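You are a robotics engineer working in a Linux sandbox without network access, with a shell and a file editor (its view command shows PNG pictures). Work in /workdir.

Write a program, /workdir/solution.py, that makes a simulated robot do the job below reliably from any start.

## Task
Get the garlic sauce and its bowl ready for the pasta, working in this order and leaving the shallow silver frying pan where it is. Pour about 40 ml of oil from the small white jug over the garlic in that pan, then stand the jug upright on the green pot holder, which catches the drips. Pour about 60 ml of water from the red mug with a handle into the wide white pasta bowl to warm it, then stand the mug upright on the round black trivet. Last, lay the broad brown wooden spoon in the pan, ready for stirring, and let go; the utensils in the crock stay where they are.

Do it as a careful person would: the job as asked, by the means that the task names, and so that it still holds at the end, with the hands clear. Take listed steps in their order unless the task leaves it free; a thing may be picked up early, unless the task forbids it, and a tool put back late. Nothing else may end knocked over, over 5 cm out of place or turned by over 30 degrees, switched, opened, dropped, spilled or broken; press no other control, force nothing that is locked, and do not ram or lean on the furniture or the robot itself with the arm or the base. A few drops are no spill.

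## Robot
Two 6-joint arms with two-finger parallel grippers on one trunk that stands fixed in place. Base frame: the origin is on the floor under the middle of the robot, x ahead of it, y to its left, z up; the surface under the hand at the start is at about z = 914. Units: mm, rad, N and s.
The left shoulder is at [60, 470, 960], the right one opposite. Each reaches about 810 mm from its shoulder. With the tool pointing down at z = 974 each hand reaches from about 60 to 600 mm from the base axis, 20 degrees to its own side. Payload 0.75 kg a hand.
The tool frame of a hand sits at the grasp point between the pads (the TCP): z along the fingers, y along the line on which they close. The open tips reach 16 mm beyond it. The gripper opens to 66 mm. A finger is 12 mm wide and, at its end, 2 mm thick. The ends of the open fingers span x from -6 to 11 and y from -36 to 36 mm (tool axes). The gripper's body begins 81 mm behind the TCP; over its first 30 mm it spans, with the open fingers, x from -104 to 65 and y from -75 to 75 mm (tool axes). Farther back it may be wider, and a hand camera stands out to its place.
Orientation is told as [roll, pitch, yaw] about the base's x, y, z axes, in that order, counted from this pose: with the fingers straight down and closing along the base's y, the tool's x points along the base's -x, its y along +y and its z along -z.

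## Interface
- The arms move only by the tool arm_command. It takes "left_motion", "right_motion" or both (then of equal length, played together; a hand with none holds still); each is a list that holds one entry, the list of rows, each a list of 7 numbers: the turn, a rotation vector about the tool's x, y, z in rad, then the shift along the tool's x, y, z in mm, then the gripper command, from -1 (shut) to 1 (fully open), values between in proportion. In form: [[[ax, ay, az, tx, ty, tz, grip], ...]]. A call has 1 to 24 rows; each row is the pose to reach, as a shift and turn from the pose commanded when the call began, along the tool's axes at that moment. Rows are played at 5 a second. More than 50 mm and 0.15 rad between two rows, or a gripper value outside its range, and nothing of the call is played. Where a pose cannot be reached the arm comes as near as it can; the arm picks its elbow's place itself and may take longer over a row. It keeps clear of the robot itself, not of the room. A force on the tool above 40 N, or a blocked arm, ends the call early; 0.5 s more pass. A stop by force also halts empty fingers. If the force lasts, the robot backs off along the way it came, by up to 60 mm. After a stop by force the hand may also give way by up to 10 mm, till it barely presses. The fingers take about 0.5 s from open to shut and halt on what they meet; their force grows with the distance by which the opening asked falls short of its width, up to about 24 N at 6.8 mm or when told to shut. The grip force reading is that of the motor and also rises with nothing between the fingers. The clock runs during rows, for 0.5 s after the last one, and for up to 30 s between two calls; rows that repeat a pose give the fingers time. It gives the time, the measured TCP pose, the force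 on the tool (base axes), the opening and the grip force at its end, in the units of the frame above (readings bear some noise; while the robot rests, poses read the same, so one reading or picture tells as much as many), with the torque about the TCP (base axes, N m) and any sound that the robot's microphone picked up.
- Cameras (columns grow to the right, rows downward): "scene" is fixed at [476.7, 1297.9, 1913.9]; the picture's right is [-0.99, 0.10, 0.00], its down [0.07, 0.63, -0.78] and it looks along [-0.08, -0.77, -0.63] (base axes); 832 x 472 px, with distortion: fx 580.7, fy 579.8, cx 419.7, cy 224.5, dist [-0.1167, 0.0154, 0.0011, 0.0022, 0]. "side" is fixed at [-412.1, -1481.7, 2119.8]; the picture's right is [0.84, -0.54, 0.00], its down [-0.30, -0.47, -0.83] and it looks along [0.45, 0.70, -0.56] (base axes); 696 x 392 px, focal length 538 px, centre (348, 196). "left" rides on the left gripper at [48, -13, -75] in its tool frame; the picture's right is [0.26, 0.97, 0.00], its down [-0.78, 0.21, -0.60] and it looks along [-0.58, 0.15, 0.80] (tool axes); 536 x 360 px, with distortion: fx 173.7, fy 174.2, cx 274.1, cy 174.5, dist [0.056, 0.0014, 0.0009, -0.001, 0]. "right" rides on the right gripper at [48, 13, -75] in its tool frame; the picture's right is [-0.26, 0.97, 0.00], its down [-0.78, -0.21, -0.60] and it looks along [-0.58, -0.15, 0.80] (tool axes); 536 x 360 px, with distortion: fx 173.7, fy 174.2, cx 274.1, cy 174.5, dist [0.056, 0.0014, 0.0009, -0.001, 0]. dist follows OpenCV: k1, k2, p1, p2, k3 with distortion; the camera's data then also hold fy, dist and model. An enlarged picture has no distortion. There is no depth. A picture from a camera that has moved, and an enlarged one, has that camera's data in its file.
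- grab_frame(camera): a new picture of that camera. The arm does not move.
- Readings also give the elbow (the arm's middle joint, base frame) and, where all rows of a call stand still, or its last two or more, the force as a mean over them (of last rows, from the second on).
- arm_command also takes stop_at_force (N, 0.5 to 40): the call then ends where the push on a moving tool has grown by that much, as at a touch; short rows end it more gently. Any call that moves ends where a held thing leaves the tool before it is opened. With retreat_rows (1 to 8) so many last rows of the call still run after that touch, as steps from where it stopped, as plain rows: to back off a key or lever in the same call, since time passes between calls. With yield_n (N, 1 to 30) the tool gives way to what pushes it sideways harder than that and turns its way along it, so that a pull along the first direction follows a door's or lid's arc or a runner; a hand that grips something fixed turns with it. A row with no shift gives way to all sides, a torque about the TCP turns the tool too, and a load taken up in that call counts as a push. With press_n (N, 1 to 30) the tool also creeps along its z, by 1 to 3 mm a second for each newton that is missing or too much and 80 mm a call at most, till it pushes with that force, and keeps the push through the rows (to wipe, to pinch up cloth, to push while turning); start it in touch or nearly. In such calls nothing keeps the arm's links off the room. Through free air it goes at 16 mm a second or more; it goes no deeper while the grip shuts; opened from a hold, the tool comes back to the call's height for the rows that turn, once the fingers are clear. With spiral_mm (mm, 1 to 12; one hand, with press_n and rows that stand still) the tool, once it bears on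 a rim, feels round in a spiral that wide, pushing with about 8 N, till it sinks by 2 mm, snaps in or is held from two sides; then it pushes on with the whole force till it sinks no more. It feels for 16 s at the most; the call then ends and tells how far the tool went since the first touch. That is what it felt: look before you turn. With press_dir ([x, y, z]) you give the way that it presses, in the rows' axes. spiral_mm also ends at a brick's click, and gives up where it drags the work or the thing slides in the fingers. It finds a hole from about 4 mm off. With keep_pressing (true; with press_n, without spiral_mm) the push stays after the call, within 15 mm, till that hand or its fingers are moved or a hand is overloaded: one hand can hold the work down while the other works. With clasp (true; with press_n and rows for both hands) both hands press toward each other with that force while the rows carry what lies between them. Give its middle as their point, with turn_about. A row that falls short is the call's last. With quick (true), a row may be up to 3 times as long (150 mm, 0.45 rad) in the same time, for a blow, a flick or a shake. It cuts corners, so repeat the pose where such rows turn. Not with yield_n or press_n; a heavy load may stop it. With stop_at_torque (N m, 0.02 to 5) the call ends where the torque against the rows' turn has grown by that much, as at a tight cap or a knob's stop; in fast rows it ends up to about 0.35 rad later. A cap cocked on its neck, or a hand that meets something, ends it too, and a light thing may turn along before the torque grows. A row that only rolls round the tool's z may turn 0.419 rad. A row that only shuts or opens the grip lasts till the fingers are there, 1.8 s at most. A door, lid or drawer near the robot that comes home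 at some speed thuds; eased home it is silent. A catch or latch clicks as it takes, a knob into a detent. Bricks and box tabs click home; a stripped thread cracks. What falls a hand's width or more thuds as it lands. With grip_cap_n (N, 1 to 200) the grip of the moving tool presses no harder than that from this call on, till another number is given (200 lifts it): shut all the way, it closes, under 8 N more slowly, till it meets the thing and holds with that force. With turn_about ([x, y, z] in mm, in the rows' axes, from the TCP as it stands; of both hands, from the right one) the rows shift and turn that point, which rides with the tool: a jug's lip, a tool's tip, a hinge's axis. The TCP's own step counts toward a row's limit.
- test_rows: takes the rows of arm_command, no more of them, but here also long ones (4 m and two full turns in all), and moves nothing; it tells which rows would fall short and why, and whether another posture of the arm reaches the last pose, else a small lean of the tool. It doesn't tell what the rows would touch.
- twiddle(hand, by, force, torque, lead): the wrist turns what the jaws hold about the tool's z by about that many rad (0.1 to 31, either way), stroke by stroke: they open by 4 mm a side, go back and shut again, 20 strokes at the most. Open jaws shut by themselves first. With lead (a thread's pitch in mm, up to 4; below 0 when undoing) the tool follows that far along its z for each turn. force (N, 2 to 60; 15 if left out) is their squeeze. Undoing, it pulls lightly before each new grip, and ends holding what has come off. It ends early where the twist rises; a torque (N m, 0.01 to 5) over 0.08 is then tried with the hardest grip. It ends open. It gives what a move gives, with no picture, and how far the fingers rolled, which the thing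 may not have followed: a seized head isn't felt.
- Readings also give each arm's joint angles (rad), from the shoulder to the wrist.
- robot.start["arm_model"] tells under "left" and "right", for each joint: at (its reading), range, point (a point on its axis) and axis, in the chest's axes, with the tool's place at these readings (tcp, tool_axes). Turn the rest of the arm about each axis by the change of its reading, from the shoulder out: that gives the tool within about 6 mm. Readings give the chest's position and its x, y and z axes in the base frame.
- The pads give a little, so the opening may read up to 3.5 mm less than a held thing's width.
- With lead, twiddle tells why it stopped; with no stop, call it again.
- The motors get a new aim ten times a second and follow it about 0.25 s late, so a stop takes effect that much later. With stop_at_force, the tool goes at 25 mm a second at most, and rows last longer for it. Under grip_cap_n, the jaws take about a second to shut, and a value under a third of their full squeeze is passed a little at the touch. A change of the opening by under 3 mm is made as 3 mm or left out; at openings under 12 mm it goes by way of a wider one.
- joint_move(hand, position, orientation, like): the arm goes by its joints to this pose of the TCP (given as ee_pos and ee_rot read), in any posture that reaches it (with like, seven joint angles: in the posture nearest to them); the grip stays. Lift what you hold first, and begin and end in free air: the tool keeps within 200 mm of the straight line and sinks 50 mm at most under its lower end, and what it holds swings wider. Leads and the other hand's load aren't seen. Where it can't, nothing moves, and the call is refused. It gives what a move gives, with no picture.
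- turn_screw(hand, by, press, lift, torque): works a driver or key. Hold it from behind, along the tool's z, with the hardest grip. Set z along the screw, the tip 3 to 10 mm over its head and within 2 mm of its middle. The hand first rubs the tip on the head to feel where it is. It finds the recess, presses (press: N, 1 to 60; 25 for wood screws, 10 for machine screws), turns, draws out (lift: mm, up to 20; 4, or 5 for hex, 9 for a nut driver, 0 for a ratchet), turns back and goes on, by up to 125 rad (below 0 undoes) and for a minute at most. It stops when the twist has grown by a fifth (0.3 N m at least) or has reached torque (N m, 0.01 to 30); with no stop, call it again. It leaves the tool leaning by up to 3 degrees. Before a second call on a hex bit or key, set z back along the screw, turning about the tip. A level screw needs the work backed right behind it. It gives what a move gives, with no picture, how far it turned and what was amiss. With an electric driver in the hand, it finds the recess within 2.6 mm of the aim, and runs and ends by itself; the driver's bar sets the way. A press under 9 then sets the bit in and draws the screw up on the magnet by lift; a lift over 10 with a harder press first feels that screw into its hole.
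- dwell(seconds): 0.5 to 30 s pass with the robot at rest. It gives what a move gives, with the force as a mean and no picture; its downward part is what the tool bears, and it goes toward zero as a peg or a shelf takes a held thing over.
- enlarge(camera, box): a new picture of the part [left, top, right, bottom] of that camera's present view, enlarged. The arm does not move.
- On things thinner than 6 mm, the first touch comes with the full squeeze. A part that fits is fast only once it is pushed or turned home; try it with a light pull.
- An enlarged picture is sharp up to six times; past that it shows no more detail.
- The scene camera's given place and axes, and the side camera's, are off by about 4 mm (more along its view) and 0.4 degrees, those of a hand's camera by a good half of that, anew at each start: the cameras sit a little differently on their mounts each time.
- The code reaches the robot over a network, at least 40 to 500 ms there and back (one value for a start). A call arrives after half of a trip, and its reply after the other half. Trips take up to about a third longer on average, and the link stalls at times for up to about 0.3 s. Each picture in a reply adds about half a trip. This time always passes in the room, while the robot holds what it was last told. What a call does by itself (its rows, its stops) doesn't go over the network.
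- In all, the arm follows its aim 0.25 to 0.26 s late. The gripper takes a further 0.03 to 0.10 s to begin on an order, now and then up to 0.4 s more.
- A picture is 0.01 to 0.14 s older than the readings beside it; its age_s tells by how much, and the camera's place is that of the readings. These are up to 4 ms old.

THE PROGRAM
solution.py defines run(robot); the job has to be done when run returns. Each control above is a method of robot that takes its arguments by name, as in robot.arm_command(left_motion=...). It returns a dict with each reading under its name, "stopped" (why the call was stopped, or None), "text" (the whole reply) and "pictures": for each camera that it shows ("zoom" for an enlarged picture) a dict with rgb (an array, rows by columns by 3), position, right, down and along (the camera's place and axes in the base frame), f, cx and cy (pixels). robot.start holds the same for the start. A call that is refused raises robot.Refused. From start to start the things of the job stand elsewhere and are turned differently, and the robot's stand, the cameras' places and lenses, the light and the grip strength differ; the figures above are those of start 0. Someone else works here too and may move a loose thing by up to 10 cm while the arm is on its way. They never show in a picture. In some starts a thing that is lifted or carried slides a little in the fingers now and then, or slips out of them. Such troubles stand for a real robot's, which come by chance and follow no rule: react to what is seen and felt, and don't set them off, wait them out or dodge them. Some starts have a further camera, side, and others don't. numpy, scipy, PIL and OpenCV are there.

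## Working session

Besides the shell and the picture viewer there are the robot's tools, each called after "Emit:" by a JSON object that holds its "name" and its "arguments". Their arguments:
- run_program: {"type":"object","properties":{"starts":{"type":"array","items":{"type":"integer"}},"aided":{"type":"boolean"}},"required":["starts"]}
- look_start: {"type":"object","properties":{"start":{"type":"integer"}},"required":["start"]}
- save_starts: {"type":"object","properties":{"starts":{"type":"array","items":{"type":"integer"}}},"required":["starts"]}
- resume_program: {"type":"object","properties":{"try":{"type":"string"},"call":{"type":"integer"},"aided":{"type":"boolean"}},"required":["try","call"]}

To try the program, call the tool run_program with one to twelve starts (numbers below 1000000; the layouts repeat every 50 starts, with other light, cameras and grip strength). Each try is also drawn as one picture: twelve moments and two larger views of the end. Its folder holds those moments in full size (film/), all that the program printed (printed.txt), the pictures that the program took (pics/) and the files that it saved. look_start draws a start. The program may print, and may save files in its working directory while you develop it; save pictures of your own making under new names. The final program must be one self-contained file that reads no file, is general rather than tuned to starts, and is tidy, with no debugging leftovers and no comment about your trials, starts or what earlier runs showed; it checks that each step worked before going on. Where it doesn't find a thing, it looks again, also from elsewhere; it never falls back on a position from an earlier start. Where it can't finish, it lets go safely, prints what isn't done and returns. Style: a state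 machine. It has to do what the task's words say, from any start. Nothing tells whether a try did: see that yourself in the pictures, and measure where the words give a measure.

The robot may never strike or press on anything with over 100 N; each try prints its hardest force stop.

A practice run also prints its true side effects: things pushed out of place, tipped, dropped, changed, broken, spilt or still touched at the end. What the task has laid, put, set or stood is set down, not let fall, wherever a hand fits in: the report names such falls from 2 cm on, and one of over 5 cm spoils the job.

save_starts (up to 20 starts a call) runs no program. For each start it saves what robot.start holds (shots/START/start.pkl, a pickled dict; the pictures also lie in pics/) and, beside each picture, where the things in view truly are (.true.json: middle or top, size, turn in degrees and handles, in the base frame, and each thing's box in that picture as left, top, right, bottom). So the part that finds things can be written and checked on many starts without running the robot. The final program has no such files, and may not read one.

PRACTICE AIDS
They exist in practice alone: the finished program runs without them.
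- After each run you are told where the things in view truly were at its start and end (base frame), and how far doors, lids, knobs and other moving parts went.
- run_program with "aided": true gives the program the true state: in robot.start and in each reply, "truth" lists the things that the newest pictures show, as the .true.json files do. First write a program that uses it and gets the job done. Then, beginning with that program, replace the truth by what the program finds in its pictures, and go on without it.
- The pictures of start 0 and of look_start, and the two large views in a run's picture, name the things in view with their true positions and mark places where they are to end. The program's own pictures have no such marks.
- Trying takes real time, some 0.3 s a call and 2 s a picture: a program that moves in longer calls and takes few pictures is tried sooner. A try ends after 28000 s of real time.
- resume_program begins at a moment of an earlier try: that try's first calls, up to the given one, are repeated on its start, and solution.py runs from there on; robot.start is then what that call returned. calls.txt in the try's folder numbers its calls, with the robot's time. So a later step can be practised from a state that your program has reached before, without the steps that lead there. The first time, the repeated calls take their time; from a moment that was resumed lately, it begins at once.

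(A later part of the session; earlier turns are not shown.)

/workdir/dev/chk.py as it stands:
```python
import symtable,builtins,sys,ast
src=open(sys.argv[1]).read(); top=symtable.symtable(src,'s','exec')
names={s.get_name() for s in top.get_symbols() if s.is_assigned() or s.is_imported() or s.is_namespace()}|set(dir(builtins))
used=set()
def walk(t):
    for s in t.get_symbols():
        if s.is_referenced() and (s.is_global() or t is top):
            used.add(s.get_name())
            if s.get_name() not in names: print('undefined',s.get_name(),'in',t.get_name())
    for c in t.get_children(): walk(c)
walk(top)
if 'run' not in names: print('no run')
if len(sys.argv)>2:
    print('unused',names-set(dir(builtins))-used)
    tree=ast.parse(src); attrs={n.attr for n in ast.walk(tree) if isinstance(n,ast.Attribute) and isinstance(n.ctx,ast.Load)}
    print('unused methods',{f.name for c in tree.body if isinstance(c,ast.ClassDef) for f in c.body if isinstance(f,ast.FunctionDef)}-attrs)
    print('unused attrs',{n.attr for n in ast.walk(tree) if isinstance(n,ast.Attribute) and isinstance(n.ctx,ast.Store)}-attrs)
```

```bash
cd /workdir; ls; ls src dev; wc src/*; cat dev/mk.sh dev/hook.py; cat src/a_geometry.py src/b_pictures.py
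```

```text
dev
pics
runs
shots
solution.py
src
start0
viz
dev:
chk.py
circ.py
common.py
e1.py
e10.py
e11.py
e12.py
e13.py
e14.py
e14a.py
e2.py
e3.py
e4.py
e5.py
e6.py
e7.py
e8.py
e9.py
fit0.py
fr.py
herr.pkl
herr.py
herr2.py
hook.py
jugfit.pkl
jugviews.pkl
lev.py
lib.py
lib0.py
manh.py
mk.sh
o0.pkl
o0.txt
o1.pkl
o1.txt
refine.py
refine2.py
shape.py
shape2.py
sum6.sh
t1.py
t10.py
t11.py
t12.py
t13.py
t14.py
t15.py
t16.py
t17.py
t18.py
t19.py
t2.py
t20.py
t21.py
t22.py
t23.py
t24.py
t3.py
t4.py
t4b.py
t5.py
t6.py
t7.py
t8.py
t9.py
tmp_012_start1.pkl
tmp_013_start9.pkl
tmp_014_start1.pkl
tmp_014_start14.pkl
tmp_014_start9.pkl
views.pkl

src:
a_geometry.py
b_pictures.py
c_shapes.py
d_search.py
e_arm.py
f_plan.py
g_kitchen.py
h_cook.py
  153   761  5765 src/a_geometry.py
  196  1278 10478 src/b_pictures.py
  161  1110  9002 src/c_shapes.py
  138   838  6854 src/d_search.py
  197  1037  9927 src/e_arm.py
  247  1976 14784 src/f_plan.py
   72   390  3906 src/g_kitchen.py
  189   999  9304 src/h_cook.py
 1353  8389 70020 total
#!/bin/sh
cd /workdir; cat src/[a-y]_*.py dev/hook.py dev/$1 > solution.py; python3 dev/chk.py solution.py

# ---- development hook
import pickle as _pk, time as _time
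np.set_printoptions(precision=2,suppress=True,linewidth=170)
LOG=[]; STATE={'tag':'','truth':None,'arms':{}}
_pic0=Link.picture; _move0=Link.move
def _pic(self,camera,box=None):
    reply = self.robot.grab_frame(camera=camera) if box is None else self.robot.enlarge(camera=camera, box=box)
    d=dict(reply["pictures"][camera if box is None else "zoom"]); p=Picture(d)
    d['rgb']=cv2.imencode('.png',d['rgb'])[1]
    LOG.append(dict(tag=STATE['tag'],camera=camera,zoom=box is not None,pic=d,truth=reply.get('truth'),read={k:v for k,v in self.readings.items() if k not in('pictures','truth','text')},errors={s:a.errors.copy() for s,a in STATE['arms'].items()},mount={s:a.mount for s,a in STATE['arms'].items()}))
    p.index=len(LOG)-1
    return p
Link.picture=_pic
_init0=Arm.__init__
def _init(self,link,side): _init0(self,link,side); STATE['arms'][side]=self
Arm.__init__=_init
def dump(): _pk.dump(LOG,open('log.pkl','wb'))
def truth_of(link): 
    return {t['name']:t for t in link.robot.dwell(seconds=.5)['truth']}
def axis_of(t,off):
    a=np.radians(t['yaw']); return pose(spin(Z,a),[*(np.array(t['centre'][:2])-off*np.array([np.cos(a),np.sin(a)])),t['foot_top_z'][0]])

NOTES=[]
_NF=open('notes.txt','w',buffering=1)
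def note(*a,picture=None,shape=None,frame=None,**kw):
    print('%3d'%len(MOVES),*[np.round(x,3) if isinstance(x,float) else x for x in a],'' if picture is None else '#%d'%picture.index,file=_NF)
    if picture is not None: LOG[picture.index].update(pose=picture.pose.copy(),shape=getattr(shape,'name',None),frame=frame,note=a[0],**kw)
MOVES=[]
def _move(self,control,**arguments):
    r=_move0(self,control,**arguments)
    MOVES.append(dict(control=control,args=arguments,tag=STATE['tag'],npic=len(LOG),read={k:v for k,v in self.readings.items() if k not in('pictures','truth','text')},truth=self.readings.get('truth'),load={s:a.load and (a.load[0].name,a.load[1]) for s,a in STATE['arms'].items()},before={s:a.command for s,a in STATE['arms'].items()}))
    return r
Link.move=_move
def dump(): _pk.dump(LOG,open('log.pkl','wb')); _pk.dump(MOVES,open('moves.pkl','wb'))
def run(robot):
    try: run2(robot)
    except Exception:
        import traceback; traceback.print_exc(limit=-2,file=__import__('sys').stdout)
    dump()
"""Oil over the garlic, water into the pasta bowl, wooden spoon into the pan.

Lengths are in mm, angles in rad, volumes in ml. A pose is a 4 x 4 matrix in the base frame.
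"""
from collections import namedtuple
from copy import copy
from functools import cache, cached_property

import cv2
import numpy as np
from scipy.interpolate import PchipInterpolator
from scipy.optimize import least_squares
from scipy.spatial.transform import Rotation

COUNTER = 914.0
X, Y, Z = np.eye(3)
inv = np.linalg.inv
norm = np.linalg.norm


class Trouble(Exception):
    """A step did not work and has to be done again."""


# ---------------------------------------------------------------- geometry

def rot(vector):
    vector = np.asarray(vector, float)
    return Rotation.from_rotvec(vector.reshape(-1, 3)).as_matrix().reshape(vector.shape + (3,))


def rotvec(matrix):
    return Rotation.from_matrix(matrix).as_rotvec()


def pose(rotation=np.eye(3), position=(0, 0, 0)):
    rotation, position = np.asarray(rotation), np.asarray(position)
    result = np.zeros(np.broadcast_shapes(rotation.shape[:-2], position.shape[:-1]) + (4, 4))
    result[..., :3, :3], result[..., :3, 3], result[..., 3, 3] = rotation, position, 1
    return result


def spin(axis, angle):
    return rot(np.multiply.outer(angle, axis))


def apply(frame, points):
    return np.asarray(points, float) @ np.swapaxes(frame[..., :3, :3], -1, -2) + (
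        frame[..., None, :3, 3] if frame.ndim > 2 else frame[:3, 3])


def shifted(frame, step):
    return pose(frame[..., :3, :3], frame[..., :3, 3] + step)


def turned(frame, vector, pivot):
    rotation = rot(vector)
    return pose(rotation @ frame[:3, :3], pivot + rotation @ (frame[:3, 3] - pivot))


def difference(a, b):
    """The turn and the shift, in base axes, that lead from pose a to pose b."""
    return np.r_[rotvec(b[:3, :3] @ a[:3, :3].T), b[:3, 3] - a[:3, 3]]


def nudged(frame, twist):
    return pose(rot(twist[:3]) @ frame[:3, :3], frame[:3, 3] + twist[3:])


def between(a, b, mm, rad):
    """Evenly spaced poses after a, up to b."""
    twist = difference(a, b)
    count = int(max(norm(twist[:3]) / rad, norm(twist[3:]) / mm)) + 1
    steps = np.outer(np.arange(1, count + 1) / count, twist)
    return pose(rot(steps[:, :3]) @ a[:3, :3], a[:3, 3] + steps[:, 3:])


def unit(vectors):
    return vectors / (norm(vectors, axis=-1, keepdims=True) + 1e-12)


def wrap(angle):
    return (angle + np.pi) % (2 * np.pi) - np.pi


def bearing(vector):
    return np.arctan2(vector[..., 1], vector[..., 0])


def polar(radius, angle, height=0.0):
    return np.stack(np.broadcast_arrays(radius * np.cos(angle), radius * np.sin(angle), height), -1)


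def around(count):
    return np.linspace(-np.pi, np.pi, count, endpoint=False)


def tilt_of(frame):
    return np.arccos(np.clip(frame[2, 2], -1, 1))


def upright(frame):
    return pose(spin(Z, bearing(frame[:3, 0])), frame[:3, 3])


# ---------------------------------------------------------------- kinematics

SHOULDER = {"left": np.array([60.0, 470.0, 960.0]), "right": np.array([60.0, -470.0, 960.0])}
MIRROR = {"left": -1, "right": 1}
UPPER_ARM, FOREARM, HAND_LENGTH, ELBOW_BEND = 305.9, 300.0, 199.7, 0.196
JOINT_MIN = np.array([-3.054, -1.815, 0.035, -3.054, -1.8326, -3.054])
JOINT_MAX = np.array([3.054, 1.2217, 3.107, 3.054, 2.199, 3.054])
DOWN = np.diag([-1.0, 1.0, -1.0])


def inverse_kinematics(side, tools, offsets):
    """The joint readings for each tool pose, elbow up and wrist bent forward, and how many rad they have to spare."""
    reach = tools[..., :3, 3] - HAND_LENGTH * tools[..., :3, 2] - SHOULDER[side]
    distance = norm(reach, axis=-1)
    cosine = (distance ** 2 - UPPER_ARM ** 2 - FOREARM ** 2) / (2 * UPPER_ARM * FOREARM)
    elbow, waist, mirror = np.arccos(np.clip(cosine, -1, 1)), bearing(reach), MIRROR[side]
    lift = np.arccos(reach[..., 2] / distance) - np.arctan2(FOREARM * np.sin(elbow), UPPER_ARM + FOREARM * np.cos(elbow))
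    wrist = np.swapaxes(spin(Z, waist) @ spin(Y, lift + elbow), -1, -2) @ tools[..., :3, :3]
    bend = np.arccos(np.clip(wrist[..., 2, 2], -1, 1))
    joints = np.stack([mirror * waist, lift - ELBOW_BEND, elbow + ELBOW_BEND, mirror * bearing(wrist[..., :2, 2]), bend,
                       mirror * np.arctan2(wrist[..., 2, 1], -wrist[..., 2, 0])], -1) - offsets
    slack = np.minimum(joints - JOINT_MIN, JOINT_MAX - joints).min(-1)
    stretch = np.where(cosine < 1, elbow - offsets[2], 1 - cosine)
    return joints, np.minimum(slack, np.minimum(stretch - 0.1, bend - 0.1))


def forward_kinematics(side, joints):
    """The tool pose, and the places of shoulder, elbow and wrist."""
    q, mirror = np.moveaxis(joints, -1, 0), MIRROR[side]
    waist = spin(Z, mirror * q[0])
    forearm = waist @ spin(Y, q[1] + q[2])
    hand = forearm @ spin(Z, mirror * q[3]) @ spin(Y, q[4]) @ spin(Z, mirror * q[5])
    elbow = SHOULDER[side] + UPPER_ARM * (waist @ spin(Y, q[1] + ELBOW_BEND))[..., 2]
    wrist = elbow + FOREARM * forearm[..., 2]
    return pose(hand, wrist + HAND_LENGTH * hand[..., 2]), np.stack(np.broadcast_arrays(SHOULDER[side], elbow, wrist), -2)


def behind_fingers(points, eye, gap):
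    """Which points the fingers cover for the hand's camera; all in tool axes."""
    depths, knots = np.arange(-72, 16.1, 2), [-72, -56, -44, -36, 16]
    width, inner, outer = (np.interp(depths, knots, sizes) for sizes in
                           ([28, 26, 27.5, 23.5, 9.5], [7, 5.5, 5, 4.5, -0.5], [34, 34, 34, 25, 9]))
    rays = (points - eye)[..., None, :]
    share = (depths - eye[2]) / np.maximum(rays[..., 2], 1e-3)
    x, y = abs(eye[0] + share * rays[..., 0]), abs(eye[1] + share * rays[..., 1]) - gap / 2
    return ((share < 1.05) & (x < width) & (y > inner) & (y < outer)).any(-1)


# ---------------------------------------------------------------- pictures

ANY, RED = 0, 1    # kinds of edge: any change of colour, or red on the inner side
Outline = namedtuple("Outline", "points tangents outward kinds")
Fit = namedtuple("Fit", "pose support")


def joined(outlines):
    return Outline(*(np.concatenate(parts) for parts in zip(*outlines)))


def outline_of(points, tangents, outward, kind=ANY, keep=None):
    parts = (points, unit(tangents), np.broadcast_to(outward, points.shape), np.full(len(points), kind))
    return Outline(*(part if keep is None else part[keep] for part in parts))


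def moved(outline, frame):
    rotation = frame[:3, :3].T
    return Outline(apply(frame, outline.points), outline.tangents @ rotation, outline.outward @ rotation, outline.kinds)


class Picture:
    """A picture with its camera model; `hidden` tells which points the robot's own body covers."""
    DIRECTIONS = 16

    def __init__(self, data):
        self.rgb = np.asarray(data["rgb"], np.uint8)
        self.size = np.array(self.rgb.shape[1::-1])
        self.focal = np.array([data["f"], data.get("fy") or data["f"]], float)
        self.centre = np.array([data["cx"], data["cy"]], float)
        self.distortion = np.array(data["dist"] if data.get("dist") is not None else np.zeros(5), float)
        self.pose = pose(np.column_stack([data["right"], data["down"], data["along"]]), data["position"])
        self.hidden = lambda points: np.zeros(points.shape[:-1], bool)
        self._edge_maps = {}

    @property
    def eye(self):
        return self.pose[:3, 3]

    def project(self, points):
        local = (points - self.eye) @ self.pose[:3, :3]
        x, y = np.moveaxis(np.clip(local[..., :2] / np.maximum(local[..., 2:], 1.0), -2, 2), -1, 0)
        k1, k2, p1, p2, k3 = self.distortion
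        square = x * x + y * y
        gain = 1 + square * (k1 + square * (k2 + square * k3))
        return self.centre + self.focal * np.stack([x * gain + 2 * p1 * x * y + p2 * (square + 2 * x * x),
                                                    y * gain + 2 * p2 * x * y + p1 * (square + 2 * y * y)], -1)

    def shows(self, points):
        pixels = self.project(points)
        return ((pixels > 3) & (pixels < self.size - 4)).all(-1) & ~self.hidden(points)

    def sample(self, image, pixels):
        pixels = pixels.astype(np.float32)
        return cv2.remap(image, pixels[..., 0], pixels[..., 1], cv2.INTER_LINEAR, borderMode=cv2.BORDER_REPLICATE)

    @cached_property
    def colour(self):
        """Log brightness, redness and yellowness: their steps hardly depend on the light."""
        logs = np.log(cv2.GaussianBlur(self.rgb.astype(np.float32), (0, 0), 0.8 if self.distortion.any() else 1.2) + 12)
        return np.dstack([logs.mean(2), 2.5 * (logs[..., 0] - logs[..., 1]), 2.5 * (logs[..., 1] - logs[..., 2])])

    def edge_map(self, slack):
        """Strength (0 to 1) of the edges within `slack` pixels, by kind and direction."""
        if not self._edge_maps:
            across, down = (cv2.Sobel(self.colour, cv2.CV_32F, k, 1 - k) / 8 for k in (1, 0))
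            half = self.DIRECTIONS // 2
            slopes = [across * np.float32(np.cos(a)) + down * np.float32(np.sin(a)) for a in around(self.DIRECTIONS)[:half]]
            sizes = [cv2.sqrt(cv2.transform(s * s, np.ones((1, 3), np.float32))) for s in slopes]
            plain = [(sizes[k] - 2 * sizes[k - half // 2]) / (sizes[k] + 0.03) for k in range(half)]
            red = [(sign * slopes[k][..., 1] - 2 * abs(slopes[k - half // 2][..., 1])) / (abs(slopes[k][..., 1]) + 0.1)
                   for sign in (-1, 1) for k in range(half)]
            self._edge_maps[0] = (255 * np.clip(plain + plain + red, 0, 1)).astype(np.uint8)
        if slack not in self._edge_maps:
            kernel = cv2.getStructuringElement(cv2.MORPH_ELLIPSE, (slack // 2 * 2 + 1,) * 2)
            self._edge_maps[slack] = np.array([cv2.GaussianBlur(cv2.dilate(layer, kernel), (0, 0), slack / 2)
                                               for layer in self._edge_maps[0]])
        return self._edge_maps[slack]

    def normals(self, outline):
        """Where an outline lies in the picture, and its outward normals there."""
        pixels = self.project(outline.points)
        along = unit(self.project(outline.points + 0.3 * outline.tangents) - pixels)
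        normals = along[:, ::-1] * [1, -1]
        outward = self.project(outline.points + 0.3 * outline.outward) - pixels
        return pixels, normals * np.where((normals * outward).sum(1) < 0, -1, 1)[:, None]

    def edge_strength(self, pixels, normals, kinds, slack):
        direction = np.round((bearing(normals) + np.pi) / (2 * np.pi) * self.DIRECTIONS).astype(int) % self.DIRECTIONS
        index = np.clip(np.round(pixels).astype(int), 0, self.size - 1)
        return self.edge_map(slack)[kinds * self.DIRECTIONS + direction, index[..., 1], index[..., 0]] / 255

    def nearest_edges(self, pixels, normals, kinds, span):
        """The offset along each normal to the best edge within `span` pixels, and its weight."""
        offsets = np.arange(-span - 0.5, span + 0.6, 0.5)
        slopes = 2 * np.gradient(self.sample(self.colour, pixels[:, None] + normals[:, None] * offsets[:, None]), axis=1)
        strength = np.where(kinds[:, None] == RED, np.maximum(-slopes[..., 1], 0) / 2, norm(slopes, axis=2))
        rows = np.arange(len(pixels))
        best = np.clip((strength * np.exp(-0.7 * (offsets / span) ** 2)).argmax(1), 1, len(offsets) - 2)
        before, peak, after = (strength[rows, best + k] for k in (-1, 0, 1))
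        refinement = np.clip((before - after) / (2 * (before - 2 * peak + after) - 1e-9), -1, 1)
        return offsets[best] + refinement / 2, np.minimum(peak / 0.04, 1) * (peak >= np.maximum(before, after))


def visible_outline(picture, shape, frame):
    outline = moved(shape.outline(apply(inv(frame), picture.eye)), frame)
    shown = picture.shows(outline.points)
    return Outline(*(part[shown] for part in outline))


def linearised(picture, shape, frame, modes):
    """A shape's edges in a picture, and how they move with each mode: a turn about its middle, with a shift."""
    outline = visible_outline(picture, shape, frame)
    if len(outline.points) < 20:
        return None
    pixels, normals = picture.normals(outline)
    motions = [np.cross(mode[:3], outline.points - apply(frame, shape.middle)) + mode[3:] for mode in modes]
    slopes = np.stack([(picture.project(outline.points + 1e-3 * m) - pixels) / 1e-3 for m in motions], -1)
    return pixels, normals, outline.kinds, slopes


def fit_shape(picture, shape, guess, modes):
    """Lay a shape's outline onto a picture. Each row of `modes` is a way in which the guess may be off, at a usual size."""
    amounts, random = np.zeros(len(modes)), np.random.default_rng(0)

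    def placed():
        twist = amounts @ modes
        return shifted(turned(guess, twist[:3], apply(guess, shape.middle)), twist[3:])

    for slack in (16, 8, 4, 2):
        edges = linearised(picture, shape, placed(), modes)
        if edges is None:
            return Fit(guess, 0.0)
        pixels, normals, kinds, slopes = edges
        leverage = norm(slopes, axis=1).mean(0)
        if slack > 2 and leverage.max() < slack * (1.5 if slack > 8 else 1):
            continue
        width = np.minimum(1, 2.5 * slack / leverage) if amounts.any() else 1
        trials = np.vstack([0 * amounts, random.normal(size=(2500, len(modes))) * width])
        for _ in range(5):
            strength = picture.edge_strength(pixels + np.einsum("nij,kj->kni", slopes, trials), normals, kinds, slack)
            best = trials[np.argsort(0.002 * ((amounts + trials) ** 2).sum(1) - strength.mean(1))[:25]]
            trials = np.vstack([best, np.repeat(best, 20, 0) + random.normal(size=(500, len(modes))) * best.std(0) * 0.5])
        amounts = amounts + best[0]
    for span in (4, 3, 2, 2):
        edges = linearised(picture, shape, placed(), modes)
        if edges is None:
            return Fit(guess, 0.0)
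        pixels, normals, kinds, slopes = edges
        offsets, weights = picture.nearest_edges(pixels, normals, kinds, span)
        slopes, step = np.einsum("ni,nij->nj", normals, slopes), 0 * amounts
        for _ in range(6):
            trust = weights / (1 + ((offsets - slopes @ step) / (0.35 * span)) ** 2) ** 2
            step = np.linalg.solve((slopes.T * trust) @ slopes + 4 * np.eye(len(modes)), (slopes.T * trust) @ offsets - 4 * amounts)
        amounts = amounts + step
    return Fit(placed(), picture.edge_strength(pixels + normals * (slopes @ step)[:, None], normals, kinds, 1).mean())


def straight_lines(picture):
    """The straight edges in a picture: the rays to their ends, in camera axes, and their lengths."""
    grid = np.stack(np.meshgrid(*(np.arange(0, n, 0.5) for n in picture.size)), -1)

    def rays(pixels):
        return np.insert((pixels - picture.centre) / picture.focal, 2, 1, axis=-1)

    grey = (255 * (picture.rgb.mean(2) / 255) ** 0.6).astype(np.uint8)
    straightened = picture.sample(grey, picture.project(apply(picture.pose, 2000 * rays(grid))))
    found = cv2.createLineSegmentDetector(cv2.LSD_REFINE_STD, 0.6, 0.7, 1.0).detect(straightened)[0]
    ends = np.zeros((0, 2, 2)) if found is None else found.reshape(-1, 2, 2) / 2
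    lengths = norm(ends[:, 0] - ends[:, 1], axis=1)
    keep = (lengths > 10) & picture.shows(apply(picture.pose, 2000 * rays(ends.mean(1))))
    return unit(rays(ends[keep])), lengths[keep]


def line_errors(lines, orientations):
    """For each camera orientation, the angle by which each line misses the nearest of the room's three directions."""
    normals, middles = (unit(v) @ np.swapaxes(orientations, -1, -2) for v in (np.cross(lines[:, 0], lines[:, 1]), lines.sum(1)))
    errors = normals / np.sqrt(np.maximum(1 - middles ** 2, 0.04))
    return np.take_along_axis(errors, abs(errors).argmin(-1)[..., None], -1)[..., 0]


def line_spread(lengths):
    return np.hypot(0.006, 1.2 / lengths ** 1.5)


def fixed_camera_turn(picture):
    """The small turn that makes the room's edges run along its three directions."""
    lines, lengths = straight_lines(picture)

    def residuals(scaled):
        misses = 2 * line_errors(lines, rot(0.007 * scaled) @ picture.pose[:3, :3]) / line_spread(lengths)
        return np.r_[0.7 * misses / np.sqrt(1 + misses ** 2 / 2), scaled]

    return 0.007 * least_squares(residuals, np.zeros(3)).x
```

```bash
cd /workdir; cat src/c_shapes.py src/d_search.py
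```

```text
# ---------------------------------------------------------------- shapes

def tube(line, eye, half_width, half_depth):
    """Both sides of a thin bar along a line, as seen from the eye; its width lies along y."""
    tangents = np.gradient(line, axis=0)
    side = unit(np.cross(tangents, line - eye))
    reach = np.hypot(half_width * side[:, 1], half_depth * norm(side[:, ::2], axis=1))[:, None]
    return np.vstack([line + reach * side, line - reach * side]), np.vstack([tangents] * 2), np.vstack([side, -side])


class Vessel:
    """A round vessel. Its origin is the middle of its foot, and its handle points along x."""
    yaws, stands_out = np.zeros(1), False

    def __init__(self, name, profile, wall, floor, spout, handle, section, kind, looks):
        heights, radii = np.transpose(profile)
        self.name, self.wall, self.floor, self.spout, self.section, self.kind = name, wall, floor, spout, section, kind
        self.height, self.reach, self.profile = heights[-1], radii.max(), PchipInterpolator(heights, radii)
        self.middle, self.looks = 0.6 * self.height * Z, looks
        self.hull = np.vstack([polar(radius, around(8), height) for radius, height in ((45, 0), (80, 60), (50, self.height))])
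        bend = PchipInterpolator(np.linspace(0, 1, len(handle)), handle)(np.linspace(0, 1, 30))
        self.handle = np.insert(bend, 1, 0, axis=1)

    @cached_property
    def plain(self):
        """The same vessel without handle and spout: it looks alike however it is turned."""
        plain = copy(self)
        plain.handle, plain.spout = [], 0.0
        return plain

    def radius(self, height, angle):
        height = np.clip(height, 0, self.height)
        flare = np.clip((height - self.height + 21) / 21, 0, 1) ** 1.5
        return self.profile(height) + self.spout * flare * np.exp(-(wrap(angle - np.pi) / 0.345) ** 2)

    def rim(self, angle):
        return polar(self.radius(self.height, angle) - self.wall / 2, angle, self.height - self.wall / 2)

    def patch(self, eye):
        heights = np.repeat([25, 40, 55, 70], 5)
        return polar(self.profile(heights), bearing(eye) + np.tile(np.linspace(-0.8, 0.8, 5), 4), heights)

    def inner_wall(self, height, angle):
        return polar(self.radius(height, angle) - self.wall, angle, height)

    def open_to(self, points, eye):
        """Which points of the inner wall the eye sees through the mouth."""
        flat = points.reshape(-1, 3)
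        facing = (unit(flat * [1, 1, 0]) * unit(flat - eye)).sum(1) > 0.1
        return (facing & ~(self.depth_inside(flat, eye)[:, 2:] < self.wall + 1).any(1)).reshape(points.shape[:-1])

    @cached_property
    def cells(self):
        """The middles of the 2 mm cubes that make up the inside."""
        axes = np.arange(-39, 40, 2.0), np.arange(-39, 40, 2.0), np.arange(self.floor + 1, self.height, 2.0)
        cells = np.stack(np.meshgrid(*axes), -1).reshape(-1, 3)
        return cells[norm(cells[:, :2], axis=1) < self.radius(cells[:, 2], bearing(cells)) - self.wall]

    def volumes(self, up, levels):
        """The volumes under these levels when this direction, in the vessel's axes, points up."""
        heights = np.sort(self.cells @ up)
        return 0.008 * np.searchsorted(heights, np.add.outer(levels, np.linspace(-0.95, 0.95, 20))).mean(-1)

    def capacity(self, lip, tilt):
        """What stays inside at this tilt toward the lip: all that lies under the lowest crest on the way out."""
        up = polar(-np.sin(tilt), lip, np.cos(tilt))
        wall = self.inner_wall(np.linspace(0.6, 0.99, 40)[:, None] * self.height, around(120))
        return self.volumes(up, (wall @ up).max(0).min())

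    def depth_inside(self, points, eye):
        """How deep the lines of sight from these points to the eye run inside the vessel's outer skin."""
        way = points[:, None] + unit(eye - points)[:, None] * np.linspace(2, 100, 34)[:, None]
        depth = self.radius(way[..., 2], bearing(way)) - norm(way[..., :2], axis=-1)
        return np.where((way[..., 2] > 0) & (way[..., 2] < self.height - self.wall / 2), depth, np.nan)

    def outline(self, eye):
        facing, distance = bearing(eye), norm(eye[:2])
        sides = []
        heights = np.linspace(4, self.height - 5, 400)
        radii = self.profile(heights)
        cosine = (radii - self.profile(heights, 1) * (heights - eye[2])) / distance
        for sign in (1, -1):
            angles = facing + sign * np.arccos(np.clip(cosine, -1, 1))
            line = polar(radii, angles, heights)
            tangents, round_there = np.gradient(line, axis=0), self.radius(heights, angles) < radii + 0.3
            spaced = np.diff(np.cumsum(norm(tangents, axis=1)) // 3.3, prepend=-1) > 0
            sides.append(outline_of(line, tangents, polar(1, angles), self.kind, (abs(cosine) < 1) & round_there & spaced))
        angles = facing + np.linspace(-1.3, 1.3, 24)
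        sides.append(outline_of(polar(self.profile(1.5), angles, 1.5), polar(1, angles + np.pi / 2), polar(1, angles), self.kind))
        if len(self.handle):
            sides.append(outline_of(*tube(self.handle, eye, *self.section), self.kind))
        body = joined(sides)
        clear = ~(self.depth_inside(body.points, eye) > 0.7).any(1)
        angles = around(96)
        line, tangents = self.rim(angles), self.rim(angles + 0.01) - self.rim(angles - 0.01)
        side = unit(np.cross(tangents, eye - line))
        nearness = (polar(1, angles) * unit(eye - line)).sum(1)
        outer = outline_of(line + side * self.wall / 2, tangents, side, self.kind, nearness < 0.1)
        if self.kind == RED:
            inner = outline_of(polar(self.reach - RED_BAND[0], angles, self.height - RED_BAND[1]), tangents, -side, RED)
        else:
            inner = outline_of(line - side * self.wall / 2, tangents, -side, ANY, nearness > -0.05)
        return joined([Outline(*(part[clear] for part in body)), outer, inner])


class Dish:
    """A round, flat thing whose origin lies on the counter. `looks` rates the colours of its patch, from 0 to 1."""
    yaws, stands_out = np.zeros(1), True

    def __init__(self, name, rings, patch, looks):
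        self.name, self.rings, self.looks = name, rings, looks
        self.reach, self.height = np.max(rings, axis=0)
        self.middle = self.height * Z
        self.plain, self.spots = self, polar(patch[0] * np.sqrt(np.linspace(0.02, 1, 30)), 2.4 * np.arange(30), patch[1])

    def patch(self, eye):
        return self.spots

    def outline(self, eye):
        angles = around(90)
        return joined([outline_of(polar(radius, angles, height), polar(1, angles + np.pi / 2), polar(1, angles))
                       for radius, height in self.rings])


class Mat(Dish):
    """A square mat with round corners."""
    yaws = around(12) / 4

    def outline(self, eye):
        sides = [(polar(1, angle), polar(1, angle + np.pi / 2)) for angle in around(4)]
        steps = np.linspace(-0.6, 0.6, 16)[:, None]
        return joined([outline_of(self.reach * (out + steps * along) + self.middle, along + 0 * steps, out) for out, along in sides])


def ramp(value, zero, one):
    return np.clip((value - zero) / (one - zero), 0, 1)


RED_BAND = [1.35, 1.25]
JUG = Vessel("jug", [(0, 27.7), (4, 29.1), (12, 31.6), (22, 34.7), (32, 37.4), (42, 37.1), (54, 34.7), (66, 32.0),
                     (78, 29.65), (88, 30.05), (100.2, 30.9)], wall=2.9, floor=4.0, spout=8.3,
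             handle=[(34.3, 83.1), (38.5, 85.7), (46.1, 87.4), (55.3, 85.9), (63.7, 80.8), (69.5, 72.8), (71.2, 63.7),
                     (68.6, 54.6), (63.3, 45.6), (56.3, 37.5), (48.2, 31.2), (41, 28.9)], section=(6.7, 4.5), kind=ANY,
             looks=lambda light, red, yellow: ramp(light, -1.0, -0.5) * ramp(yellow, 0.15, -0.05) * ramp(abs(red + 0.12), 0.5, 0.25))
MUG = Vessel("mug", [(0, 36.3), (3, 37.6), (8, 37.8), (30, 38.3), (60, 38.9), (88, 39.4), (95.5, 39.8)],
             wall=3.4, floor=5.0, spout=0.0,
             handle=[(45, 77.5), (51.6, 80.5), (59.1, 78.5), (66.4, 71.8), (71.4, 59.5), (69.5, 46.5), (61.9, 34.6),
                     (52, 27.2), (42, 23.2)], section=(6.9, 4.5), kind=RED,
             looks=lambda light, red, yellow: ramp(red, 0.8, 1.8))
PAN = Dish("pan", [(133, 63)], (75, 26), lambda light, red, yellow: (0.4 + 0.6 * ramp(yellow, 0.1, 0.6)) * ramp(red, -1.2, -0.7))
BOWL = Dish("bowl", [(115.5, 44)], (100, 38), lambda light, red, yellow: ramp(light, 0.0, 0.3) * ramp(yellow, 0.0, -0.25))
TRIVET = Dish("trivet", [(90, 14.5)], (80, 16), lambda light, red, yellow: ramp(light, 0.0, -0.3) * ramp(light, -1.6, -1.2) * ramp(np.hypot(red, yellow + 0.1), 0.6, 0.3))
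HOLDER = Mat("pot holder", [(92, 6)], (75, 12), lambda light, red, yellow: ramp(red, -0.4, -0.9))
JUG.most_lean, MUG.most_lean = 0.45, 0.9
PAN.lead, BOWL.lead = 0, 20
JUG.wet = lambda step: ramp(step[:, 0] - step[:, 2] / 2, 0, 0.1)
MUG.wet = lambda step: 0.3 + 0.7 * ramp(step[:, 1], 0, 0.04)
PAN.aim, BOWL.aim = (0, 25, 48, 68), (0, 20)
HOLDER.top, TRIVET.top = 12, 18


# ---------------------------------------------------------------- finding things

def grid_around(centre, reach, step):
    axes = [np.arange(-r, r + 1e-6, step) for r in np.broadcast_to(reach, 2)]
    return np.insert(np.stack(np.meshgrid(*axes), -1).reshape(-1, 2), 2, 0, axis=1) + centre


def worktop(side):
    """The spots on the counter and the stove that an arm can work at."""
    spots = grid_around([560, 0, COUNTER], (330, 900), 6)
    return spots[norm((spots - SHOULDER[side])[:, :2], axis=1) < 840]


def counter_colour(picture):
    points = grid_around([560, 400, COUNTER], (200, 350), 20)
    shown = picture.shows(points)
    return np.median(picture.sample(picture.colour, picture.project(points[shown] if shown.any() else points)[None])[0], axis=0)


def masked_mean(values, shown):
    return (values * shown).sum(-1) / (shown.sum(-1) + 0.1 * shown.shape[-1]) * 1.1


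def all_round(strength, shown, normals):
    """A mean of edge strengths that is high only if the edges show on all sides."""
    sectors = np.eye(8)[np.round(bearing(normals) / (np.pi / 4)).astype(int) % 8]
    means = ((strength * shown) @ sectors + 0.4) / (shown @ sectors + 2)
    return np.exp(np.log(means).mean(-1))


def match(picture, shape, spots, yaw, reference, slack):
    """How well colours and edges fit the shape if it stands on each of these neighbouring spots."""
    frame = pose(spin(Z, yaw), spots.mean(0))
    eye, steps = apply(inv(frame), picture.eye), (spots - frame[:3, 3])[:, None]

    def looks(pixels):
        return shape.looks(*np.moveaxis(picture.sample(picture.colour, pixels) - reference, -1, 0))

    points = apply(frame, shape.patch(eye)) + steps
    pixels = picture.project(points)
    scores = masked_mean(looks(pixels), picture.shows(points))
    likely = scores > 0.2
    if likely.any():
        outline = moved(shape.outline(eye), frame)
        points, normals = outline.points + steps[likely], picture.normals(outline)[1]
        pixels = picture.project(points)
        strength = picture.edge_strength(pixels, normals, outline.kinds, slack)
        if shape.stands_out:
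            strength *= 1 - 0.7 * looks(pixels + normals * 12 * picture.focal[0] / norm(eye))
        scores[likely] *= all_round(strength, picture.shows(points), normals)
    return scores * likely


def best_place(picture, shape, spots, reference):
    scores = np.array([match(picture, shape, spots, yaw, reference, 1) for yaw in shape.yaws])
    turn, spot = np.unravel_index(scores.argmax(), scores.shape)
    return scores.max(), pose(spin(Z, shape.yaws[turn]), spots[spot])


def likely_places(picture, shape, spots, reference):
    """The best few poses of a shape on or near the spots, each with its score."""
    tiles = np.unique(spots // 250, axis=0, return_inverse=True)[1].ravel()
    scores = np.zeros(len(spots))
    for tile in range(tiles.max() + 1):
        scores[tiles == tile] = match(picture, shape, spots[tiles == tile], 0.0, reference, 2)
    found = []
    while len(found) < 6 and scores.max() > 0.02:
        seed = spots[scores.argmax()]
        scores[norm(spots - seed, axis=1) < 50] = 0
        found.append(best_place(picture, shape, grid_around(seed, shape.reach / 5, 2.5), reference))
    return sorted(found, key=lambda item: -item[0])


def recognise(picture, vessel, guess, tilt, shift):
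    """Fit a standing vessel whose handle may point anywhere."""
    body = fit_shape(picture, vessel.plain, guess, np.diag([tilt, tilt, 1e-3, shift, shift, 3 + shift * tilt * 10])).pose
    turns = body @ pose(spin(Z, around(72)))
    scores = []
    for turn in turns:
        outline = visible_outline(picture, vessel, turn)
        scores.append((picture.edge_strength(*picture.normals(outline), outline.kinds, 4) - 0.15).sum())
    return fit_shape(picture, vessel, turns[np.argmax(scores)], np.diag([tilt, tilt, 0.08, 2, 2, 2]))


def slips(vessel, frame, tool):
    """The ways in which a pinched vessel may have moved in the fingers, as modes for a fit."""
    up, across, lever = frame[:3, 2], tool[:3, 1], apply(frame, vessel.middle) - apply(tool, 7 * Z)
    along = np.cross(up, across)
    hinges = [np.r_[axis, np.cross(axis, lever)] for axis in (0.04 * across, 0.045 * along, 0.12 * up)]
    return np.array(hinges + [np.r_[0.08 * up, 0, 0, 0]] + [np.r_[0, 0, 0, step] for step in (3 * up, 1.5 * across, 1.5 * along)])


def fit_in_hand(picture, vessel, guess, tool):
    """Fit a pinched vessel, which may have swung far round the line between the pads."""
    fits = []
    for swing in (0, 0.17, -0.17, 0.35, -0.35, 0.55, -0.55):
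        start = turned(guess, swing * tool[:3, 1], apply(tool, 7 * Z))
        fits.append(fit_shape(picture, vessel, start, slips(vessel, start, tool)))
        if fits[-1].support > 0.42:
            break
    best = max(fits, key=lambda fit: fit.support - 0.1 * norm(difference(guess, fit.pose)[:3])).pose
    return fit_shape(picture, vessel, best, slips(vessel, best, tool) / 2)


VOLUMES = np.arange(5, 200, 0.5)


def filling_scores(picture, vessel, frame):
    """For each of VOLUMES, how clearly the picture shows the edge that so much liquid would draw on the inner wall."""
    wall, up = vessel.inner_wall(np.arange(vessel.floor + 2, vessel.height - 4, 0.4)[:, None], around(120)), frame[2, :3]
    shown = vessel.open_to(wall[::5], apply(inv(frame), picture.eye)) & picture.shows(apply(frame, wall[::5]))
    shown = np.repeat(shown, 5, 0)[:len(wall)]
    if not shown.any():
        return 0 * VOLUMES
    facing = np.cross(np.gradient(wall, axis=1), np.gradient(wall, axis=0))[shown]
    level = np.cross(up, facing)
    pixels, normals = picture.normals(moved(outline_of(wall[shown], level, unit(np.cross(facing, level))), frame))

    def step(way):
        taps = [np.sign(k) * picture.sample(picture.colour, (pixels + k * way + j * way[:, ::-1] * [1, -1])[None])[0]
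                for k in (-3, -1.5, 1.5, 3) for j in (-3, 0, 3)]
        return 2 * np.mean(taps, axis=0)

    across, along = step(normals), step(normals[:, ::-1] * [1, -1])
    size = norm(across, axis=1)
    strength = np.clip((size - 1.5 * norm(along, axis=1)) / (size + 0.08), 0, 1) * vessel.wet(across)
    nearness = np.maximum(1 - abs(VOLUMES[:, None] - vessel.volumes(up, wall[shown] @ up)) / 2, 0)
    return nearness @ strength / (nearness.sum(1) + 15)


def read_filling(scores, expected, doubt):
    """The volume that each picture's scores show near the one that they agree on; NaN where a picture shows none."""
    blur = np.exp(-0.5 * ((VOLUMES[:, None] - VOLUMES) / 4) ** 2)
    agreed = np.mean([(blur * row).max(1) for row in scores], axis=0) * np.exp(-0.1 * ((VOLUMES - expected) / doubt) ** 2)
    near = np.array(scores) * np.exp(-0.5 * ((VOLUMES - VOLUMES[agreed.argmax()]) / 10) ** 2)
    return np.where(near.max(1) > 0.2, VOLUMES[near.argmax(1)], np.nan)
```

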